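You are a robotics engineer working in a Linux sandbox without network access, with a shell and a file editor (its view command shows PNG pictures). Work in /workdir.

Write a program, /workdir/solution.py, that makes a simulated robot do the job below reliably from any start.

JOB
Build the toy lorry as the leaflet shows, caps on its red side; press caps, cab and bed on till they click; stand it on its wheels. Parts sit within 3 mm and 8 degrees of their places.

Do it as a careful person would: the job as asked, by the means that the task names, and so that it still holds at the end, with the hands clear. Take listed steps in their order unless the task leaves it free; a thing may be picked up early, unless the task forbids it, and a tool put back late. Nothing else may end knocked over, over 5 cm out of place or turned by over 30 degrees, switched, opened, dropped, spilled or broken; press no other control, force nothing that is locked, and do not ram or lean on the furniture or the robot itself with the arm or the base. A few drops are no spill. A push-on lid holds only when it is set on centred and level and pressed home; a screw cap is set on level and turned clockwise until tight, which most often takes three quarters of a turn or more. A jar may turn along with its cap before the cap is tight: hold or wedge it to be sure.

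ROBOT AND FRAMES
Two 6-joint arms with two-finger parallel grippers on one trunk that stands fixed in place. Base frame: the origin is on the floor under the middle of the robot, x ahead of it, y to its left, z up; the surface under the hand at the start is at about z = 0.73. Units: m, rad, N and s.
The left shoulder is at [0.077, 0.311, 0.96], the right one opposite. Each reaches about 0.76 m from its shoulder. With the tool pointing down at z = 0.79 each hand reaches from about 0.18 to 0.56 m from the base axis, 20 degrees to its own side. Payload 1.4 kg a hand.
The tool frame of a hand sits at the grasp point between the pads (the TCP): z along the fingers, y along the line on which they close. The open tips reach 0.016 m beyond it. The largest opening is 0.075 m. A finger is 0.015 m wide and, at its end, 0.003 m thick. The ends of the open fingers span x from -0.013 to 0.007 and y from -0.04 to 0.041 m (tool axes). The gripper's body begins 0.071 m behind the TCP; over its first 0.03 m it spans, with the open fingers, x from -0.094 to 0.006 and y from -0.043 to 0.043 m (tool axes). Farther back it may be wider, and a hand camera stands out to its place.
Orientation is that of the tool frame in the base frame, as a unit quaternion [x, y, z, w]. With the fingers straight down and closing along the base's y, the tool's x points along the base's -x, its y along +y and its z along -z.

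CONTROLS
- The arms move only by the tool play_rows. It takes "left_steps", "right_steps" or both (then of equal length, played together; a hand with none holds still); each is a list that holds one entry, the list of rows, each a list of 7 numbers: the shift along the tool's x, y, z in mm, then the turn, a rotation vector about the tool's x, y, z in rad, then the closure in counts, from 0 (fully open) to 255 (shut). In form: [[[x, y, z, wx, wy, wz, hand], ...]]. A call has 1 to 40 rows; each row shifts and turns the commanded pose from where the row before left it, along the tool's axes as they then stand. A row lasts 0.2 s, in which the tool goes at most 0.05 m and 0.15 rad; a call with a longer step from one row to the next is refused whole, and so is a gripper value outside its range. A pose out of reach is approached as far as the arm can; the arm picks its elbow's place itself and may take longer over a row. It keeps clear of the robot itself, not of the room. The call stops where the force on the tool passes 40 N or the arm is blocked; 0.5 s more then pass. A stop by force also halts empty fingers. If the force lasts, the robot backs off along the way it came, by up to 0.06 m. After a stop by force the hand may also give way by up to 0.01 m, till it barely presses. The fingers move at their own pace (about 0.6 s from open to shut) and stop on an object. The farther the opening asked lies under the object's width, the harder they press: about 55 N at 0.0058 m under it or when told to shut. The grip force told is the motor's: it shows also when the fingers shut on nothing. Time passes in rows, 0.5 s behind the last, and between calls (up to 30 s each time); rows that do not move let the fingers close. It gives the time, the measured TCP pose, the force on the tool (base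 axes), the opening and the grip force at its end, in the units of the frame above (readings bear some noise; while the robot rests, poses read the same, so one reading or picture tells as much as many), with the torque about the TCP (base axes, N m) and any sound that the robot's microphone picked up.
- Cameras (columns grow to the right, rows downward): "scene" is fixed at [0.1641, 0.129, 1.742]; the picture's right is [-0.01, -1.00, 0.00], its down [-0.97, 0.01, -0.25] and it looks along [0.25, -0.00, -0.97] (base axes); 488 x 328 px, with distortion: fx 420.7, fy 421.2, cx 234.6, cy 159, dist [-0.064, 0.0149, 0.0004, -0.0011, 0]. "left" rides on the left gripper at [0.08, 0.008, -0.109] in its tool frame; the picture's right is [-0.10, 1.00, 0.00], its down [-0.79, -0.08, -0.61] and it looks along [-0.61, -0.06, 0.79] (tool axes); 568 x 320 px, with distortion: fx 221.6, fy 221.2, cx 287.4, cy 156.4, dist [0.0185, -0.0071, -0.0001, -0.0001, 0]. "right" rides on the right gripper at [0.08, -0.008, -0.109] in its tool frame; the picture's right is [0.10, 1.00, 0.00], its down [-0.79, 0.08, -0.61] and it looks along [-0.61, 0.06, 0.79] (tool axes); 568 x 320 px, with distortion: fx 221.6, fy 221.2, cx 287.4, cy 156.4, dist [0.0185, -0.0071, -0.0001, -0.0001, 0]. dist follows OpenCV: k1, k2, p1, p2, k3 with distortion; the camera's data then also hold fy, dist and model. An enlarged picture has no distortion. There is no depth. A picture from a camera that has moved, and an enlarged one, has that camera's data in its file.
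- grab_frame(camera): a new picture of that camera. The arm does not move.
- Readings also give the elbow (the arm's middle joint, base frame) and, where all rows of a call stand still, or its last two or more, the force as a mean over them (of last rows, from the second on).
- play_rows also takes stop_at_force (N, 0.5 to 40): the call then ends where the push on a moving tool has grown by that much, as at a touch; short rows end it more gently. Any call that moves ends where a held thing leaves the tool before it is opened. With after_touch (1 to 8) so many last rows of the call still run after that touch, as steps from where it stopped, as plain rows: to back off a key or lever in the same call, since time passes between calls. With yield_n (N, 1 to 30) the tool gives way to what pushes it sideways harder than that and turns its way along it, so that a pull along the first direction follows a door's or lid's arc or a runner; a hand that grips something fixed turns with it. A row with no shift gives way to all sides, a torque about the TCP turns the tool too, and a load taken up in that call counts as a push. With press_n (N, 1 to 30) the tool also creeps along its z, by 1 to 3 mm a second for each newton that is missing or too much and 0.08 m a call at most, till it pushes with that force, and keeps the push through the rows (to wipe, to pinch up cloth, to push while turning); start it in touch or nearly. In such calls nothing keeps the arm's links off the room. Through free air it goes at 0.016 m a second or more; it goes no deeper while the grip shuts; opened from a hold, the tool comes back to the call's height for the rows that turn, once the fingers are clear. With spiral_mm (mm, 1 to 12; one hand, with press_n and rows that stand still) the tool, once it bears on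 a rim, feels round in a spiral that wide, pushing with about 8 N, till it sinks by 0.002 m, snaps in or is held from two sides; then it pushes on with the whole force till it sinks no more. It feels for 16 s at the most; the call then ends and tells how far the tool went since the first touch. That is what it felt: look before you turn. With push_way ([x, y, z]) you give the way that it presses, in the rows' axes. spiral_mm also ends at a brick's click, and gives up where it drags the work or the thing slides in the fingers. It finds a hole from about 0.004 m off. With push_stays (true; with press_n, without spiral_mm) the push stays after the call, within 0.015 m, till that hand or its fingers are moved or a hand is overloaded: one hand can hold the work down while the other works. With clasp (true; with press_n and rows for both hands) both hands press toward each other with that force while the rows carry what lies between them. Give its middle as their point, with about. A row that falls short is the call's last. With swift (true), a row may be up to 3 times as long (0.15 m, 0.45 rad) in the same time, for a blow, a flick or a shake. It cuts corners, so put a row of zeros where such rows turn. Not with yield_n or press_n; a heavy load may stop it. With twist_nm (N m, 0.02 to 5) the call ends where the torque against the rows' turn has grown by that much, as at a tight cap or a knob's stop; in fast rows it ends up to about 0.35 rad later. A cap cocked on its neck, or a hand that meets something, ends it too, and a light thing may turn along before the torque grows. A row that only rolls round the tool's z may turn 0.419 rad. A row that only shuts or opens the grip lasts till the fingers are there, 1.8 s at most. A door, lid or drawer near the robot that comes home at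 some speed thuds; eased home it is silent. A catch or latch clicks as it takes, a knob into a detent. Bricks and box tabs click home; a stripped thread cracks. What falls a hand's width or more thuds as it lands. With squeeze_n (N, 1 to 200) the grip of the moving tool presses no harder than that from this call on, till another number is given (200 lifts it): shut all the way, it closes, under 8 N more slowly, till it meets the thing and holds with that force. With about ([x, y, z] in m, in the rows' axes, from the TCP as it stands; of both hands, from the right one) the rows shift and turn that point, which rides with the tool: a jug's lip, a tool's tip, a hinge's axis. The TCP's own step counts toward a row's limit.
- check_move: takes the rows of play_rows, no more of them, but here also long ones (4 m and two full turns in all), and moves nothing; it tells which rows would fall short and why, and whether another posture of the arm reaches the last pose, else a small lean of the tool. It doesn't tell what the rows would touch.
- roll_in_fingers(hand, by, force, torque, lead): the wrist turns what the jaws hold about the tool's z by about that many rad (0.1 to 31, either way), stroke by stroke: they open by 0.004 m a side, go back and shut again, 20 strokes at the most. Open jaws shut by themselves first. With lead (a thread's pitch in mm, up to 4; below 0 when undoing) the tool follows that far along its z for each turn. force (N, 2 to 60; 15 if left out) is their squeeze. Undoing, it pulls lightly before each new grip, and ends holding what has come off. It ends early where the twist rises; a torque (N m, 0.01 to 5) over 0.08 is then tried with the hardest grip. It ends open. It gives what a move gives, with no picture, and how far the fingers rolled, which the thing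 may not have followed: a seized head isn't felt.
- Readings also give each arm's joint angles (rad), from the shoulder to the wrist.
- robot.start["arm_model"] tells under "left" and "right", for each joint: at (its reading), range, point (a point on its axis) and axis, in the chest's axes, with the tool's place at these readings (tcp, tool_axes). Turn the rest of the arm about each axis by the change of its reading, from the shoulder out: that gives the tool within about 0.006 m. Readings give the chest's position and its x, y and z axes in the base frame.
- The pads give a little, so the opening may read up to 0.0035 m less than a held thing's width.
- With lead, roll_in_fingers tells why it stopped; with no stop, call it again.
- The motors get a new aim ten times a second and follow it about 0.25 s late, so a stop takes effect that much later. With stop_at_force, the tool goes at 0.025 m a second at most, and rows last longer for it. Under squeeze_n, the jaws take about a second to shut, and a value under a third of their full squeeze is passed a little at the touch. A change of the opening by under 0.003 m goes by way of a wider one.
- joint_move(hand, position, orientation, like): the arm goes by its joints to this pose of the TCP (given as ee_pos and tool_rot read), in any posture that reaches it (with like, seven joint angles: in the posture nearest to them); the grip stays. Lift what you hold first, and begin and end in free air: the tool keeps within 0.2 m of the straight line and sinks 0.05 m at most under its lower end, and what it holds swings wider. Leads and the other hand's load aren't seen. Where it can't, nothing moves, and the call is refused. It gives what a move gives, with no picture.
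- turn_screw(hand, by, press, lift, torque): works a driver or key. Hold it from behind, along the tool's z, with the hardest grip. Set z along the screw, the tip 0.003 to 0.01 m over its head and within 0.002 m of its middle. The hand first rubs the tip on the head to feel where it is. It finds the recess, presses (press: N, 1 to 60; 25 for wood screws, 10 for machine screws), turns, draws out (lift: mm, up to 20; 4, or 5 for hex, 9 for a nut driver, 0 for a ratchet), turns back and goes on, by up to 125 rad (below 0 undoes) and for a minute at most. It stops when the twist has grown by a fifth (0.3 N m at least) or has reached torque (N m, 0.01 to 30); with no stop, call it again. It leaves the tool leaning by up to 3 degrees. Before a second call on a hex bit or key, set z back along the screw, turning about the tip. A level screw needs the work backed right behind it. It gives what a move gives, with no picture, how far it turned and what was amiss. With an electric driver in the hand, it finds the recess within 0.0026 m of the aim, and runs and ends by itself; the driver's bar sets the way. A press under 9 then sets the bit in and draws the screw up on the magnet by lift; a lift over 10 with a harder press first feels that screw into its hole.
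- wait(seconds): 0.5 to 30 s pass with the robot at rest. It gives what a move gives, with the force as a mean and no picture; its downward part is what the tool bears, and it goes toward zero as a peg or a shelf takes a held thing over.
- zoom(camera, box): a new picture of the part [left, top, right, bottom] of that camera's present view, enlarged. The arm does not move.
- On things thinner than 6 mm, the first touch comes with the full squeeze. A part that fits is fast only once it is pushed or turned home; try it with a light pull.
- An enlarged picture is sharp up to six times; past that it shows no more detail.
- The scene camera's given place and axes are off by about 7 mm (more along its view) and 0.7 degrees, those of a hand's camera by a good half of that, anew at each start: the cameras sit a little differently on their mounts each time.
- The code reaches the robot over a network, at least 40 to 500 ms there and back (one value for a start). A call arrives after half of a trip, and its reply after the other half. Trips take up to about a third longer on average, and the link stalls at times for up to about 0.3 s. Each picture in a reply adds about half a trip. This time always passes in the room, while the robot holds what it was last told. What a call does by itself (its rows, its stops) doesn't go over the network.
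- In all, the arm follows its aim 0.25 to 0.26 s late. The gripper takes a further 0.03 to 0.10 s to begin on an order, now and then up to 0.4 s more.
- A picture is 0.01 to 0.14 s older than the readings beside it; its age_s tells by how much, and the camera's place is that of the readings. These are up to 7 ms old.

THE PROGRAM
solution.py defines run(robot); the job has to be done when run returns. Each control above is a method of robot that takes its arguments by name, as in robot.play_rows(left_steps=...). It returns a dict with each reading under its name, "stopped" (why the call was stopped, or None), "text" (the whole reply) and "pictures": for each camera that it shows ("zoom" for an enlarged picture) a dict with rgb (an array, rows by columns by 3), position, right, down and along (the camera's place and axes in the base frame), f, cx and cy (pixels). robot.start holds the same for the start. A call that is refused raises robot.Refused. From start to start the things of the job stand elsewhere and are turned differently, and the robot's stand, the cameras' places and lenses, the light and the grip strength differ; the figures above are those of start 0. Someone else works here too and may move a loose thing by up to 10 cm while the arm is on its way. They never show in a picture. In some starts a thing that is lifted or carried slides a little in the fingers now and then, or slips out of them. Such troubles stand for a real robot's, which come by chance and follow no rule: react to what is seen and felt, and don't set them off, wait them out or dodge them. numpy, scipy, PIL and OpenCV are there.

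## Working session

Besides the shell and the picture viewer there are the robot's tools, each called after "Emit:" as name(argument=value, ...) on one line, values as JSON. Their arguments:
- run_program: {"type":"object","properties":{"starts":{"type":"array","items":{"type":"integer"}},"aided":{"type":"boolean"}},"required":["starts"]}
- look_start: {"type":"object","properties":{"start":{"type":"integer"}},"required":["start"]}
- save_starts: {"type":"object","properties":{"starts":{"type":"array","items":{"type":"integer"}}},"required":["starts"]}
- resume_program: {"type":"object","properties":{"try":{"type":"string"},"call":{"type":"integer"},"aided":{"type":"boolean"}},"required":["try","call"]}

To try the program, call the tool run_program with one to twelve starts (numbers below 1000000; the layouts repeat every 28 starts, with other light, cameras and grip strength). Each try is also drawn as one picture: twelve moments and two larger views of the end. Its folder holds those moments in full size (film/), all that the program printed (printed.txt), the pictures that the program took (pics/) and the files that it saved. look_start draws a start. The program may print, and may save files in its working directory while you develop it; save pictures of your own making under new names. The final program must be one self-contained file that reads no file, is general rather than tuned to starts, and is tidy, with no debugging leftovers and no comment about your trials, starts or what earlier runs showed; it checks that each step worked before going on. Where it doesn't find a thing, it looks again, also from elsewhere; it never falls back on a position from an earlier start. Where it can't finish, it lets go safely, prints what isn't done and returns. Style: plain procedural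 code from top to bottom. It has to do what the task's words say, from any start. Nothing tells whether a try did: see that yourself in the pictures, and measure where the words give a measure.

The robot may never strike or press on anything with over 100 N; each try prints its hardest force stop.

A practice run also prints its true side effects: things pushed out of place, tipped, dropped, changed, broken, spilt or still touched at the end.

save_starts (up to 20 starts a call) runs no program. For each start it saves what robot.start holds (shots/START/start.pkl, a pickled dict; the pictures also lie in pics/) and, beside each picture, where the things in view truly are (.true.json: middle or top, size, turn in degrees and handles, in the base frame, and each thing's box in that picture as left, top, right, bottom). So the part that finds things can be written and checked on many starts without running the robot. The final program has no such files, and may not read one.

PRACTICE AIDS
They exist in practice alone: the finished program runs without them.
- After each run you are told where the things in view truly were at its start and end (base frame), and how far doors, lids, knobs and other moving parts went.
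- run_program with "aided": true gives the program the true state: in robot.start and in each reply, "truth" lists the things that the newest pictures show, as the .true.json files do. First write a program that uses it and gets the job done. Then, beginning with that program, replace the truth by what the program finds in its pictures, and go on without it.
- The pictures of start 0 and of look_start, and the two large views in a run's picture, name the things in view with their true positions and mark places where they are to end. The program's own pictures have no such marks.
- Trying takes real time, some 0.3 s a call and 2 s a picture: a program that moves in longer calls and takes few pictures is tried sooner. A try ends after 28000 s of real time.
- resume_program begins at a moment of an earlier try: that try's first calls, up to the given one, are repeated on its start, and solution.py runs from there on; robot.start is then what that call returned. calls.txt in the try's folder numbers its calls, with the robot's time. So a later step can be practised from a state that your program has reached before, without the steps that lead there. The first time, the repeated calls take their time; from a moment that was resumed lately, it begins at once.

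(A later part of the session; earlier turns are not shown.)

View /workdir/v/m.png

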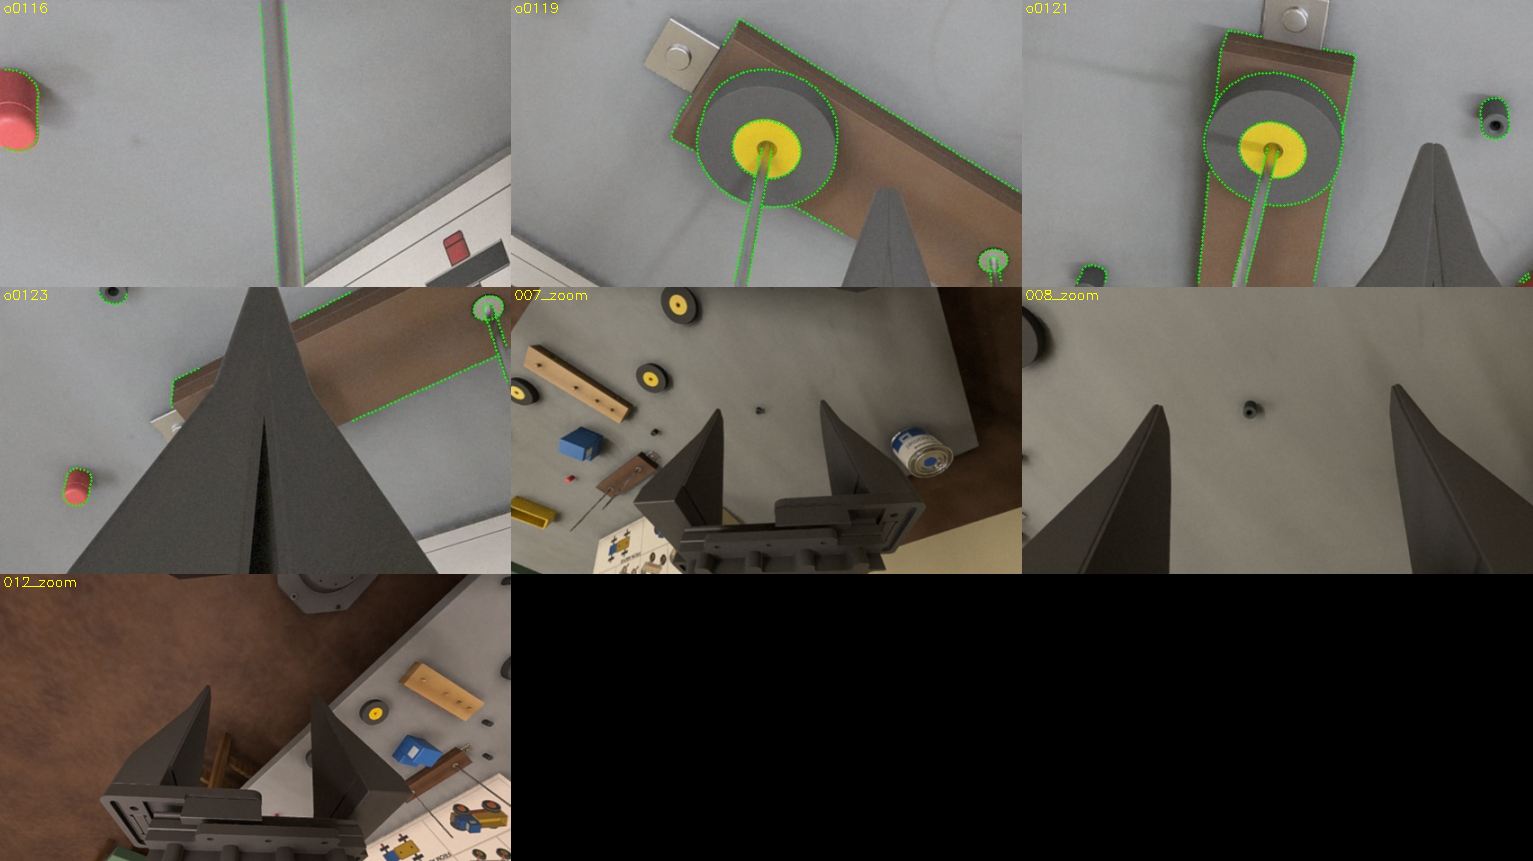

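```bash
cd /workdir; sb(){ grep -B$2 -A$3 "SETBACK" runs/022_start$1/log.txt | head -$4 | cut -c1-170; echo; }; sb 1 3 0 14; sb 7 5 1 16; sb 12 5 0 12; sb 13 5 0 8; sb 8 9 2 24
```

```text
 335   427  check False tool z 35 | spa-0.53/0.5
 337   429  check False tool z 23 | spa-0.59/0.5
 341   433  settled 4 [ 1.3  2.1 -0.8]
 342   433 SETBACK the spacer is not where it was
--
 355   448  check False tool z 34 | spa-0.48/1.3
 357   450  check True tool z 23 | spa+0.65/1.0
 359   452  settled 2 [-0.3  0.8 -0.5]
 360   452 SETBACK the spacer is not where it was
--
 370   465  at lean 30 q [ 24.  29. 129.  53.   1.  -3.] | cap+1.00/0.5 spa+0.92/1.0
 371   465  check True tool z 70 | spa+0.69/1.0
 373   468  check True tool z 34 | spa+0.81/1.0
 375   469 SETBACK the spacer is not where it was

 177   255 MOVE cost 20.2 ('chassis', 'jig') cpu 1
 177   255 PICK chassis left [424.8  33.8 730.1] up [-0. -0.  1.] dir 217.0 gripcost 0.0 w44
 180   260  at lean 20 q [-35.  39.  92.  28.   5.   2.] | whe+0.96/0.8 cab+0.65/0.2 bed+1.00/0.5 cha-0.00/0.0 whe+0.97/0.8 whe+0.67/1.1 jig+1.00/0.7 axl+0.91/0.8 axl+1.0
 181   260  check False tool z 82 | whe+1.00/0.2 cab+0.77/0.7 cha-0.00/0.0 whe+0.98/0.6
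 183   264  check False tool z 45 | whe+0.97/0.5 cab+0.80/0.9 cha-0.00/0.0 whe+1.00/0.8 cap+1.00/0.3 spa+1.00/0.5
 183   264 SETBACK the chassis does not show under the fingers
 184   266  push 0 F [-0.5  0.7 -0.1] at 
--
 251   360 STEP 8 fit_on_axle spacer 1 0.07200000000000001 cpu 61
 251   360 MOVE cost 1.4 ('spacer', 'axle') cpu 1
 251   360 PICK spacer left [250.1 197.2 730. ] up [ 0. -0.  1.] dir 0 gripcost 0.0 w11
 254   366  at lean 20 q [-25.  -1. 151.  15.  17.  43.] | whe+1.00/2.4 bed+0.97/0.6 whe+0.84/0.9 jig+0.97/0.2 axl+0.83/0.5 axl+0.81/0.8 spa+1.00/0.3 spa+0.81/0.9 cha+0.7
 255   366  check False tool z 66 | spa-0.53/4.7
 257   370 SETBACK the spacer is not where it was
 258   372  push 0 F [-0.4  0.7 -0.4] at 
--

  41    53 MOVE cost 24.0 ('spacer', 'table') cpu 11
  41    53 PICK spacer right [ 407.2 -241.2  730. ] up [-0. -0.  1.] dir 0 gripcost 12.0 w11
  45    76  at lean 5 q [ 8. 43. 89. 54. -1. -7.] | bed+1.00/2.8 jig+1.00/1.1 cab+0.70/1.1 axl+0.97/0.4 cap+1.00/0.9 spa+1.00/0.5 spa+1.00/0.5 spa+1.00/0.4
  46    76  check False tool z 69 | spa-0.14/1.6
  48    79  check False tool z 35 | spa-0.26/1.6
  48    79 SETBACK the spacer does not show under the fingers

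 160   194 STEP 6 fit_chassis 0.028 cpu 47
 160   194 MOVE cost 21.5 ('chassis', 'jig') cpu 0
 160   194 PICK chassis left [486.2 144.3 730. ] up [-0.  0.  1.] dir 105.0 gripcost 0.0 w44
 164   203 NUDGED chassis [-0.8  8.5  0.7  0.1  0.  -0. ] 0.90/6.8 -> 1.00/1.5
 164   203  at lean 0 q [-14.  53.  67.  59.   4. -61.] | whe+0.96/1.2 cha+1.00/1.5 spa+1.00/1.1
 165   203 SETBACK the chassis is not where it was

  38    44 MOVE cost 30.2 ('wheel', 'table') cpu 4
  38    44 PICK wheel left [726.9  85.7 730. ] up [-0.  0.  1.] dir 0 gripcost 14.0 w52
  42    65  at lean 51 q [-13.  86.  14.  32.  18.   5.] | whe+1.00/1.0 jig+1.00/1.1 axl+0.92/0.4 axl+0.92/0.5
  43    65  check True tool z 79 | whe+0.97/1.6
  45    69  check True tool z 21 | whe+0.94/1.3
  47    70  check True tool z 23 | whe+0.94/0.9
  51    76  settled 4 [1.9 1.4 2.8]
  52    76  check True tool z 22 | whe+0.96/0.8
  52    76  settled 0 [0.8 0.8 1.4]
  53    78 SETBACK the fingers missed the wheel
  54    79  push 0 F [-1.5  0.2  0.4] at 
  56    82 MOVE cost 41.6 ('wheel', 'table') cpu 3
  56    82 PICK wheel left [728.2  86.1 730. ] up [0. 0. 1.] dir 0 gripcost 14.0 w52
  59    88  at lean 54 q [-13.  74.  43.  13.  19.   4.] | whe+0.95/3.3 jig+0.98/2.4 axl+0.92/1.2 axl+0.90/0.6
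  60    88  check True tool z 58 | whe+0.95/2.3
  60    88 SETBACK the hand has no room to go in
  61    91  push 0 F [ 2.  -0.3 -0.3] at 
  63    94 MOVE cost inf  cpu 8
--
 298   438  look_for spacer True [-0.2  0.2 72. ] cha+0.99/2.0 axl+1.00/0.7 spa+0.98/1.7
 298   438 STEP 8 fit_on_axle spacer 1 0.07200000000000001 cpu 67
 298   438 MOVE cost 6.3 ('spacer', 'axle') cpu 0
 298   438 PICK spacer left [418.6 418.5 730. ] up [ 0. -0.  1.] dir 0 gripcost 0.0 w11
 302   448  at lean 45 q [  7.  22. 133.  -5. -34. -42.] | whe+1.00/0.8 spa+1.00/1.8
```

```bash
cd /workdir; grep -B34 -A3 "SETBACK the chassis does not go on" runs/022_start6/log.txt | cut -c1-170 | head -40
```

```text
 250   326  check True tool z 45 | whe+0.94/0.9 cha+1.00/0.9 jig+0.99/0.7 whe-0.62/1.1 spa+1.00/0.0 spa+0.93/0.5
 252   328  check True tool z 27 | whe+0.96/0.5 cha+1.00/0.9 jig+0.99/0.6 whe-0.65/1.1 spa+1.00/0.6
 254   331  settled 2 [-0.8  0.6 -0.6]
 255   331  check True tool z 20 | whe+1.00/1.7 cha+0.90/0.9 jig+0.99/0.6 whe+0.67/0.8 spa+1.00/0.3
 255   331  settled 0 [-1.2  0.2  0.1]
 258   335  held 43.4 [-0.7  0.   0.8] [ 0.  -0.1  0. ] (0.85, 0.42, 0.57)
 258   335 PUT chassis on jig
 260   342 SLID chassis [ 3.2  0.   1.1 -0.1  0.4  0. ] 0.81/3.9 -> 0.86/0.9
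 260   342  at lean 90 q [-54.  52. 105. -67. -64.  88.] | whe+0.85/0.6 cha+0.86/0.8 jig+1.00/1.9 whe+0.80/1.4 axl+0.96/0.7 axl+0.76/0.7 spa+0.86/0.1 spa+0.86/0.2
 263   344  in h106 miss [-0.3 -1.8  0. ]  err[-0.2  4.9  0.8] tilt90/0 | whe+0.82/1.1 cha+0.89/0.3 whe+0.77/0.8 axl+0.93/0.3 axl+0.83/0.6 spa+0.76/0.4 spa+0.86/0.6
 267   348  in h89 miss [-0.4 -0.1 -0.4]  err[-0.1  5.1  0.3] tilt90/0 | whe+0.81/0.6 cha+0.89/0.8 jig+1.00/0.8 whe+0.79/0.6 axl+0.85/0.1 axl+0.82/0.4 spa+0.88/0.4 spa+0.
 267   348  settled 0 [-0.4 -0.1 -1.4]
 268   350  height 84.2 of 84.0 side [ 1.1 -2.2] F [-0.3  1.7  3.1]
 268   350  height 84.2 of 84.0 side [ 1.1 -2.2] F [-0.3  1.7  3.1]
 272   353  in h89 miss [ 1.2  0.1 -0.4]  err[0.3 4.9 0.3] tilt90/0 | whe+0.86/1.5 cha+0.85/0.2 jig+1.00/0.9 whe+0.78/0.4 axl+0.95/0.6 axl+0.82/0.5 spa+0.87/0.1 spa+0.78/
 273   354  settled 1 [0.6 0.3 1.2]
 274   356  height 83.4 of 84.0 side [ 0.8 -2.4] F [-0.9  1.2  3.1]
 274   356  height 83.4 of 84.0 side [ 0.8 -2.4] F [-0.9  1.2  3.1]
 278   358  in h89 miss [ 0.7  0.4 -2.3]  err[-0.4  4.5  0.2] tilt90/0 | whe+0.87/1.4 cha+0.88/0.5 jig+1.00/0.9 whe+0.78/0.9 axl+0.86/0.3 axl+0.85/0.4 spa+0.87/0.1 spa+0.
 282   363  settled 4 [-1.1 -1.1 -2.1]
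 283   364  height 83.4 of 84.0 side [-0.1 -1.9] F [-0.8  0.4  3.1]
 283   364  height 83.4 of 84.0 side [-0.1 -1.9] F [-0.8  0.4  3.1]
 287   367  in h89 miss [ 1.2 -1.1 -0.3]  err[-0.8  5.2  0.1] tilt90/0 | whe+0.86/1.6 cha+0.87/0.1 jig+1.00/0.8 whe+0.74/0.8 axl+0.94/0.3 axl+0.84/0.6 spa+0.87/0.1 spa+0.
 287   367  settled 0 [-0.2 -0.5 -1.3]
 288   369  height 84.2 of 84.0 side [ 0.6 -0.9] F [-1.   0.5  3.1]
 288   369  height 84.2 of 84.0 side [ 0.6 -0.9] F [-1.   0.5  3.1]
 292   372  in h89 miss [ 1.3 -1.1 -2.4]  err[0.  5.  0.2] tilt90/0 | whe+0.87/1.2 cha+0.86/0.7 jig+0.99/0.7 whe+0.74/0.8 axl+0.95/0.3 axl+0.80/0.5 spa+0.87/0.1 spa+0.78/
 296   376  settled 4 [ 0.   0.4 -4.5]
 297   378  height 83.7 of 84.0 side [ 0.5 -1.8] F [-0.3  1.   3. ]
 297   378  height 83.7 of 84.0 side [ 0.5 -1.8] F [-0.3  1.   3. ]
 301   380  in h89 miss [ 1.3 -1.4  0. ]  err[ 0.2  4.2 -0.2] tilt90/0 | whe+0.85/1.1 cha+0.86/0.2 jig+1.00/0.6 whe+0.76/0.4 axl+0.89/0.4 axl+0.87/0.7 spa+0.93/0.3 spa+0.
 304   384  settled 3 [0.6 0.  0.9]
 305   385  height 81.8 of 84.0 side [ 1.5 -0.7] F [-1.1  1.5  2.5]
 305   385  height 81.8 of 84.0 side [ 1.5 -0.7] F [-1.1  1.5  2.5]
 305   385 SETBACK the chassis does not go on
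 306   386  push 0 F [ 0.2  0.6 -1.1] at [  0.2  -7.2 150.5]
 307   388 PUT chassis on table
 309   396  at lean 10 q [-20.  40.  97.  53.   3. -20.] | whe+0.92/0.8 cha+1.00/0.3 jig+1.00/0.2 whe+1.00/1.2 whe+0.75/0.6 axl+0.89/0.5 cap+1.00/0.9 spa+1.00/0.4 spa+1.0
--
 324   412  check True tool z 44 | cha+1.00/0.8 whe+0.92/0.4 spa+1.00/0.1
```

```bash
cd /workdir && ls && wc -l src/*.py && cat src/10_geometry.py src/20_shapes.py src/30_filter.py
```

```text
__pycache__
an1.py
an2.py
an3.py
build.py
core.py
kin0.py
lib.py
meas.py
mont.py
p_a.py
p_b.py
p_c.py
p_stiff.py
p_survey.py
pics
runs
shots
solution.py
src
src_bak1
src_bak2
start0
t_cal.py
t_col.py
t_dense.py
t_det.py
t_dim.py
t_fing.py
t_fing2.py
t_fric.py
t_lag.py
t_lag2.py
t_list.py
t_m.py
t_off.py
t_plan.py
t_rect.py
t_replay.py
t_stand.py
t_stat.py
t_stiff.py
t_why.py
v
  152 src/10_geometry.py
   92 src/20_shapes.py
  187 src/30_filter.py
  195 src/40_vision.py
  108 src/50_motion.py
  124 src/55_room.py
  319 src/60_looking.py
  117 src/65_survey.py
  297 src/70_planning.py
  196 src/80_handling.py
  171 src/90_run.py
  124 src/dev.py
 2082 total
"""Builds the toy lorry on the two axles that stand in the jig, then stands it on its wheels.

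The hand cameras find the parts by colour and measure them by fitting their outlines. A Kalman
filter joins these measurements and learns on the way how far each arm truly is from its readings.
"""
import functools
import itertools

import cv2
import numpy as np
from scipy.spatial import ConvexHull
from scipy.spatial.transform import Rotation

MM = 0.001
DEG = np.pi / 180
UP = np.array([0.0, 0.0, 1.0])
HANDS = ("left", "right")


class Record:
    """Named values."""

    def __init__(self, **values):
        self.__dict__.update(values)


class Setback(Exception):
    """An attempt at a step has failed."""


# ---------------------------------------------------------------- poses


def turn_x(a):
    c, s = np.cos(a), np.sin(a)
    return np.array([[1, 0, 0], [0, c, -s], [0, s, c]])


def turn_y(a):
    c, s = np.cos(a), np.sin(a)
    return np.array([[c, 0, s], [0, 1, 0], [-s, 0, c]])


def turn_z(a):
    c, s = np.cos(a), np.sin(a)
    return np.array([[c, -s, 0], [s, c, 0], [0, 0, 1]])


def rotation(vector):
    return cv2.Rodrigues(np.array(vector, float))[0]


def rotation_vector(R):
    return Rotation.from_matrix(R).as_rotvec()


def pose(position=(0, 0, 0), R=np.eye(3)):
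    T = np.eye(4)
    T[:3, :3], T[:3, 3] = R, position
    return T


def inverse(T):
    return pose(-T[:3, :3].T @ T[:3, 3], T[:3, :3].T)


def apply(T, points):
    return np.asarray(points) @ T[:3, :3].T + T[:3, 3]


def shifted(T, shift):
    return pose(T[:3, 3] + shift, T[:3, :3])


def nudged(T, step):
    """T after a shift and a turn about its own origin, both along the axes T is given in."""
    return pose(T[:3, 3] + step[:3], rotation(step[3:]) @ T[:3, :3])


def difference(A, B):
    """The step that nudges B to A."""
    return np.r_[A[:3, 3] - B[:3, 3], rotation_vector(A[:3, :3] @ B[:3, :3].T)]


def yaw_of(T):
    return np.arctan2(T[1, 0], T[0, 0])


def leaning(position, heading, lean):
    """A tool pose with the fingers down, leaning so that they point toward the heading."""
    return pose(position, turn_z(heading) @ turn_y(np.pi - lean))


def norm(v):
    return np.linalg.norm(v, axis=-1)


# ---------------------------------------------------------------- the arms

BASE = {"left": np.array([0.06, 0.3, 0.96]), "right": np.array([0.06, -0.3, 0.96])}
OUTWARD = {"left": 1.0, "right": -1.0}
SHOULDER, UPPER_ARM, WRIST = 0.02, 0.264, 0.074
FOREARM, FOREARM_BEND = np.hypot(0.06, 0.245), np.arctan2(0.06, 0.245)
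WRIST_TO_TCP = np.array([0.044, 0.0, 0.1663])
JOINT_LOW = np.array([-2.58, -1.535, 0.40, -1.535, -1.535, -2.059])
JOINT_HIGH = np.array([2.58, 2.059, 3.054, 1.535, 1.535, 2.059])


def arm_chain(hand, q):
    """Shoulder, elbow, forearm's end, wrist frame and tool pose for six joint angles."""
    swing, tilt = turn_z(q[0]), q[1] + q[2] + q[3]
    out = swing[:, 0]
    shoulder = BASE[hand] + SHOULDER * out
    elbow = shoulder + UPPER_ARM * (np.sin(q[1]) * out + np.cos(q[1]) * UP)
    slope = q[1] + q[2] - FOREARM_BEND
    end = elbow + FOREARM * (np.sin(slope) * out + np.cos(slope) * UP)
    wrist = pose(end + WRIST * (np.sin(tilt) * out + np.cos(tilt) * UP), swing @ turn_y(tilt))
    R = wrist[:3, :3] @ turn_x(q[4]) @ turn_z(q[5])
    return shoulder, elbow, end, wrist, pose(wrist[:3, 3] + R @ WRIST_TO_TCP, R)


def tool_pose(hand, q):
    return arm_chain(hand, q)[4]


def joint_angles(hand, T, straightest=FOREARM_BEND):
    """Joint angles for a tool pose, elbow up. A pose out of reach is approached with the elbow at its straightest."""
    wrist = T[:3, 3] - T[:3, :3] @ WRIST_TO_TCP - BASE[hand]
    swing = np.arctan2(wrist[1], wrist[0])
    R = turn_z(-swing) @ T[:3, :3]
    tilt = np.arctan2(R[0, 2], R[2, 2]) % (2 * np.pi)
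    out = np.hypot(wrist[0], wrist[1]) - SHOULDER - WRIST * np.sin(tilt)
    up = wrist[2] - WRIST * np.cos(tilt)
    cosine = (out**2 + up**2 - UPPER_ARM**2 - FOREARM**2) / (2 * UPPER_ARM * FOREARM)
    bend = max(np.arccos(min(max(cosine, -1), 1)), straightest - FOREARM_BEND)
    lift = np.arctan2(out, up) - np.arctan2(FOREARM * np.sin(bend), UPPER_ARM + FOREARM * np.cos(bend))
    elbow = bend + FOREARM_BEND
    return np.array([swing, lift, elbow, tilt - lift - elbow,
                     -np.arctan2(R[1, 2], np.hypot(R[1, 0], R[1, 1])), np.arctan2(R[1, 0], R[1, 1])])


def gravity_load(hand, q):
    """Rough torques of the arm's own weight on its joints, under which the joints flex."""
    shoulder, elbow, end, wrist, tool = arm_chain(hand, q)
    middle = wrist[:3, 3]
    masses = np.array([1.3, 1.0, 0.45, 1.0])
    centres = np.array([(shoulder + elbow) / 2, (elbow + end) / 2, (end + middle) / 2, middle + 0.05 * tool[:3, 2]])
    load = np.zeros(6)
    for joint, (origin, axis) in enumerate(zip((shoulder, elbow, end, middle), wrist[:3, [1, 1, 1, 0]].T)):
        lever = masses[joint:] @ (centres[joint:] - origin)
        load[joint + 1] = 9.81 * (lever[0] * axis[1] - lever[1] * axis[0])
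    return load


# ---------------------------------------------------------------- shapes
# Everything is made of convex shapes. A shape's tone says how it stands out from what is behind it.


def shape(points, tone=None, rounding=0.0, facing=None, hollow=False):
    """A convex shape given in mm; one with a facing is a flat mark seen from that side only."""
    points = np.array(points, float) * MM
    planes = None
    if facing is None:
        planes = np.unique(ConvexHull(points).equations.round(7), axis=0) - [0, 0, 0, rounding * MM]
    return Record(points=points, tone=tone, rounding=rounding * MM, facing=facing, planes=planes,
                  middle=(points.max(0) + points.min(0)) / 2, half=np.ptp(points, axis=0) / 2 + rounding * MM,
                  is_round=len(points) > 8, is_solid=facing is None and not hollow)


def block(xs, ys, zs, tone=None, rounding=0.0, **sort):
    spans = [(low + rounding, high - rounding) for low, high in (xs, ys, zs)]
    return shape(list(itertools.product(*spans)), tone, rounding, **sort)


def ring(radius, z, x=0.0, corners=40):
    angles = np.arange(corners) * 2 * np.pi / corners
    radius = radius * (1 + np.pi**2 / (3 * corners**2))
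    return np.c_[x + radius * np.cos(angles), radius * np.sin(angles), np.full(corners, z)]


def drum(radius, low, high, tone=None, x=0.0, corners=40):
    return shape(np.r_[ring(radius, low, x, corners), ring(radius, high, x, corners)], tone)


def disc(radius, z, tone, x=0.0):
    return shape(ring(radius, z, x), tone, facing=UP)


TABLE_Z = 0.73
JIG_TOP, AXLE_LENGTH, AXLE_X = 18 * MM, 112 * MM, 55 * MM
CHASSIS_WIDTH, CHASSIS_DECK, AXLE_HEIGHT = 44 * MM, 18 * MM, 9 * MM
PEGS = (-63, -3, 35, 63)
PEG_LENGTH = 7 * MM
ON_DECK_X = {"cab": 53 * MM, "bed": -33 * MM}
LEAFLET_SLOPE = 62 * DEG

SHAPES = {
    "table": [],
    "fingertips": [],
    "wheel": [drum(26, 0, 14, "dark"), disc(12.7, 14, "yellow")],
    "spacer": [shape(np.vstack([ring(r, z, corners=24) for r, z in ((5.15, 0), (5.5, 0.35), (5.5, 13.65), (5.15, 14))]),
                     "dark")],
    "cap": [shape(np.vstack([ring(6, 0, corners=24)] + [ring(3 + 3 * np.cos(a), 12 + 3 * np.sin(a), corners=24)
                                                      for a in np.linspace(0, np.pi / 2, 5)]), "red")],
    "chassis": [block((-85, 85), (-22, 22), (0, 18), "wood"),
                block((-42, 42), (-22, -22), (3, 15), "red", facing=(0, -1, 0))]
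               + [drum(3, 18, 25, x=x, corners=8) for x in PEGS],
    "cab": [block((-30, 30), (-23, 23), (0, 9), "blue"), block((-30, 8), (-23, 23), (9, 50), "blue", 2),
            block((8, 30), (-23, 23), (9, 27), "blue", 2)],
    "bed": [block((-50, 50), (-27, 27), (0, 28), "yellow", hollow=True)]
           + [block((-50, 50), ys, (0, 28)) for ys in ((-27, -23), (23, 27))]
           + [block(xs, (-27, 27), (0, 28)) for xs in ((-50, -46), (46, 50))],
    "jig": [block((-85, 85), (-25, 25), (0, 18), "wood"), block((-106, 106), (-11, 11), (0, 6))],
    "stack": [block((-85, 85), (-26, 26), (18, 118))],
    "stand": [block((-90, 162), (-450, 450), (810, 865), hollow=True), block((-90, 150), (-450, 450), (810, 865)),
              drum(25, 865, 1700, x=-55, corners=8)],
    "axle": [shape(np.r_[ring(2, 0, corners=16), ring(2, 109, corners=16), ring(0.8, 112, corners=16)], "steel"),
             disc(6, 0, "light")],
    "leaflet": [block((-210, 210), (0, 300), (-150, 0)), block((-210, 210), (0, 300), (0, 0), "light", facing=UP)],
}
ROUND = ("wheel", "spacer", "cap", "axle")
HEIGHT = {"wheel": 14 * MM, "spacer": 14 * MM, "cap": 15 * MM, "chassis": 18 * MM, "cab": 50 * MM, "bed": 28 * MM,
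          "jig": JIG_TOP}
WIDTH = {"wheel": 52 * MM, "spacer": 11 * MM, "cap": 12 * MM, "chassis": 44 * MM, "cab": 46 * MM, "bed": 54 * MM,
         "jig": 50 * MM}
LENGTH = {**WIDTH, "chassis": 170 * MM, "cab": 60 * MM, "bed": 100 * MM, "jig": 170 * MM}
PARTS = {"wheel": 4, "cab": 1, "bed": 1, "chassis": 1, "cap": 2, "spacer": 4}

# A finger in slices along the tool's z: (z, x of its back, thickness), in mm. Its front is at x = 7.
FINGER = [(16, -4.9, 2.8), (7, -9, 4), (-8, -24, 7), (-16, -32, 9), (-34, -54, 16), (-49, -89, 22), (-56, -110, 24),
          (-71, -110, 24)]
FULL_OPENING = 75 * MM
PINCH = np.array([1.5, 0, 10]) * MM


def finger_slab(slices, side, opening, tone=None):
    half = opening / MM / 2
    return shape([(x, side * y, z) for z, back, thick in slices for x in (7, back) for y in (half, half + thick)], tone)


def gripper_shapes(opening):
    """The fingers and the body behind them, as far as they hide things from the hand's camera."""
    return [block((-94, 8), (-45, 45), (-95, -68))] + [
        finger_slab(slices, side, opening) for side in (-1, 1) for slices in (FINGER[:3], FINGER[2:5], FINGER[4:])]


# ---------------------------------------------------------------- what is known: a Kalman filter
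# Each arm has 24 unknowns: joint offsets, joint flex, a passing joint error and the camera's seat.
# Each thing has 6: its pose on its parent, which is another thing or a hand.

OFFSET, FLEX, PASSING, SEAT = (slice(6 * k, 6 * k + 6) for k in range(4))
PASSING_SPREAD = np.array([3.0, 3.0, 3.0, 3.5, 3.5, 3.5]) * 1e-3
PASSING_TRAVEL = np.array([0.01, 0.3, 0.3, 0.3, 0.05, 0.05])
ARM_SPREAD = np.r_[np.array([1.2, 2.5, 2.5, 2.5, 2.0, 2.0]) * DEG, np.array([0, 2, 3.5, 10, 10, 0]) * 1e-3,
                   PASSING_SPREAD, np.array([3, 3, 7]) * MM, [0.35 * DEG] * 3]


def spread(shift, turn):
    """Six standard deviations from shifts in mm and turns in degrees."""
    return np.r_[np.broadcast_to(shift, 3) * MM, np.broadcast_to(turn, 3) * DEG]


def lying_spread(kind, T):
    """How little is known of a thing that rests somewhere near T on the table."""
    return spread((50, 50, 0.1), (0.1, 0.1, 0 if kind in ROUND and abs(T[2, 2]) > 0.9 else 15))


def cross_matrix(v):
    return np.array([[0, -v[2], v[1]], [v[2], 0, -v[0]], [-v[1], v[0], 0]])


def to_twist(origin, axes):
    """Maps a step about origin, along axes, to a twist of the base frame."""
    return np.block([[axes, cross_matrix(origin) @ axes], [np.zeros((3, 3)), axes]])


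def start_filter(w):
    """The joint offsets may be large, but they leave the tool near its reading in a usual posture."""
    w.P = np.diag(np.r_[ARM_SPREAD, ARM_SPREAD]**2)
    for hand, arm in w.arms.items():
        usual = leaning((0.4, 0.15 * OUTWARD[hand], 0.85), 0, 0)
        J = np.linalg.solve(to_twist(usual[:3, 3], np.eye(3)), tool_twists(w, arm, joint_angles(hand, usual)))[:3]
        learn(w, J, np.eye(3) / (10 * MM)**2, np.zeros(3))


def rows_of(w, thing):
    first = 48 + 6 * w.things.index(thing)
    return np.arange(first, first + 6)


def add_thing(w, kind, parent, T, deviations):
    thing = Record(kind=kind, parent=parent, T=T, shapes=SHAPES[kind], seen=0, missed=0, failures=0, direction=0)
    w.things.append(thing)
    w.P = np.pad(w.P, (0, 6))
    w.P[-6:, -6:] = np.diag(deviations**2)
    return thing


def drop_thing(w, thing):
    for child in children(w, thing):
        drop_thing(w, child)
    rows = rows_of(w, thing)
    w.P = np.delete(np.delete(w.P, rows, 0), rows, 1)
    w.things.remove(thing)


def children(w, parent):
    return [thing for thing in w.things if thing.parent is parent]


def family(w, thing):
    return [thing] + [member for child in children(w, thing) for member in family(w, child)]


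def base_of(w, thing):
    """What stands on the table and carries the thing, or the thing itself."""
    return thing if thing is w.table or thing.parent is w.table else base_of(w, thing.parent)


def loose(w, kind):
    return [thing for thing in children(w, w.table) if thing.kind == kind]


def joint_error(arm, q):
    return arm.x[OFFSET] + arm.x[FLEX] * gravity_load(arm.hand, q) + arm.x[PASSING]


def true_joints(arm):
    return arm.q + joint_error(arm, arm.q)


def where(item):
    """The best estimate of a thing's or a tool's true pose."""
    if item is None:
        return np.eye(4)
    if item.kind == "arm":
        return tool_pose(item.hand, true_joints(item))
    return where(item.parent) @ item.T


def corners_of(thing, T):
    return apply(T, np.vstack([s.points for s in thing.shapes]))


def reading_for(arm, true):
    """The joint readings at which the joints truly have these angles."""
    return true - joint_error(arm, true - arm.x[OFFSET])


def joints_toward(arm, T):
    """The true joint angles that bring the tool to T, or as near to it as the elbow allows."""
    return joint_angles(arm.hand, T, JOINT_LOW[2] + 0.035 + max(arm.x[OFFSET][2], 0))


def camera_pose(arm):
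    return where(arm) @ arm.mount @ nudged(np.eye(4), arm.x[SEAT])


def tool_twists(w, arm, q):
    true = q + joint_error(arm, q)
    T = tool_pose(arm.hand, true)
    steps = [difference(tool_pose(arm.hand, true + 1e-5 * e), T) / 1e-5 for e in np.eye(6)]
    joints = to_twist(T[:3, 3], np.eye(3)) @ np.transpose(steps)
    J = np.zeros((6, len(w.P)))
    J[:, arm.rows[:18]] = np.hstack([joints, joints * gravity_load(arm.hand, q), joints])
    return J


def twists(w, item):
    """How a thing's or a tool's pose depends on the unknowns."""
    if item is None:
        return np.zeros((6, len(w.P)))
    if item.kind == "arm":
        return tool_twists(w, item, item.q)
    J = twists(w, item.parent)
    J[:, rows_of(w, item)] = to_twist(where(item)[:3, 3], where(item.parent)[:3, :3])
    return J


def camera_twists(w, arm):
    J, C = twists(w, arm), camera_pose(arm)
    J[:, arm.rows[SEAT]] = to_twist(C[:3, 3], C[:3, :3])
    return J


def note_joints(w, arm, q):
    """Takes new joint readings; the passing error fades with the way gone."""
    way = abs(q - arm.q) + 0.01 * norm(q - arm.q)
    kept = np.exp(-np.maximum(way / PASSING_TRAVEL, norm(q - arm.q) / 0.6))
    rows = arm.rows[PASSING]
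    arm.q = q
    arm.x[PASSING] *= kept
    w.P[rows] *= kept[:, None]
    w.P[:, rows] *= kept
    w.P[rows, rows] += (1 - kept**2) * PASSING_SPREAD**2


def loosen(w, thing, deviations):
    """The thing may have moved on its parent by about so much."""
    rows = rows_of(w, thing)
    w.P[rows, rows] += deviations**2


def seat(w, thing, parent, T, deviations):
    """The thing is known to sit on parent at T."""
    rows = rows_of(w, thing)
    w.P[rows], w.P[:, rows] = 0, 0
    thing.parent, thing.T = parent, T
    loosen(w, thing, deviations)


def hand_over(w, thing, parent):
    """The thing stays where it is and from now on moves with parent."""
    T, frame, rows = where(thing), where(parent), rows_of(w, thing)
    A = np.eye(len(w.P))
    A[rows] = np.linalg.solve(to_twist(T[:3, 3], frame[:3, :3]), twists(w, thing) - twists(w, parent))
    w.P = A @ w.P @ A.T
    thing.parent, thing.T = parent, inverse(frame) @ T


def learn(w, J, weight, pull):
    """Takes in a measurement of J times the unknowns, given as an information matrix and vector."""
    PJ = w.P @ J.T
    gain = PJ @ np.linalg.inv(np.eye(len(J)) + weight @ J @ PJ)
    step = gain @ pull
    w.P -= gain @ weight @ PJ.T
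    w.P = (w.P + w.P.T) / 2
    for arm in w.arms.values():
        arm.x += step[arm.rows]
    for thing, own in zip(w.things, step[48:].reshape(-1, 6)):
        thing.T = nudged(thing.T, own)
```

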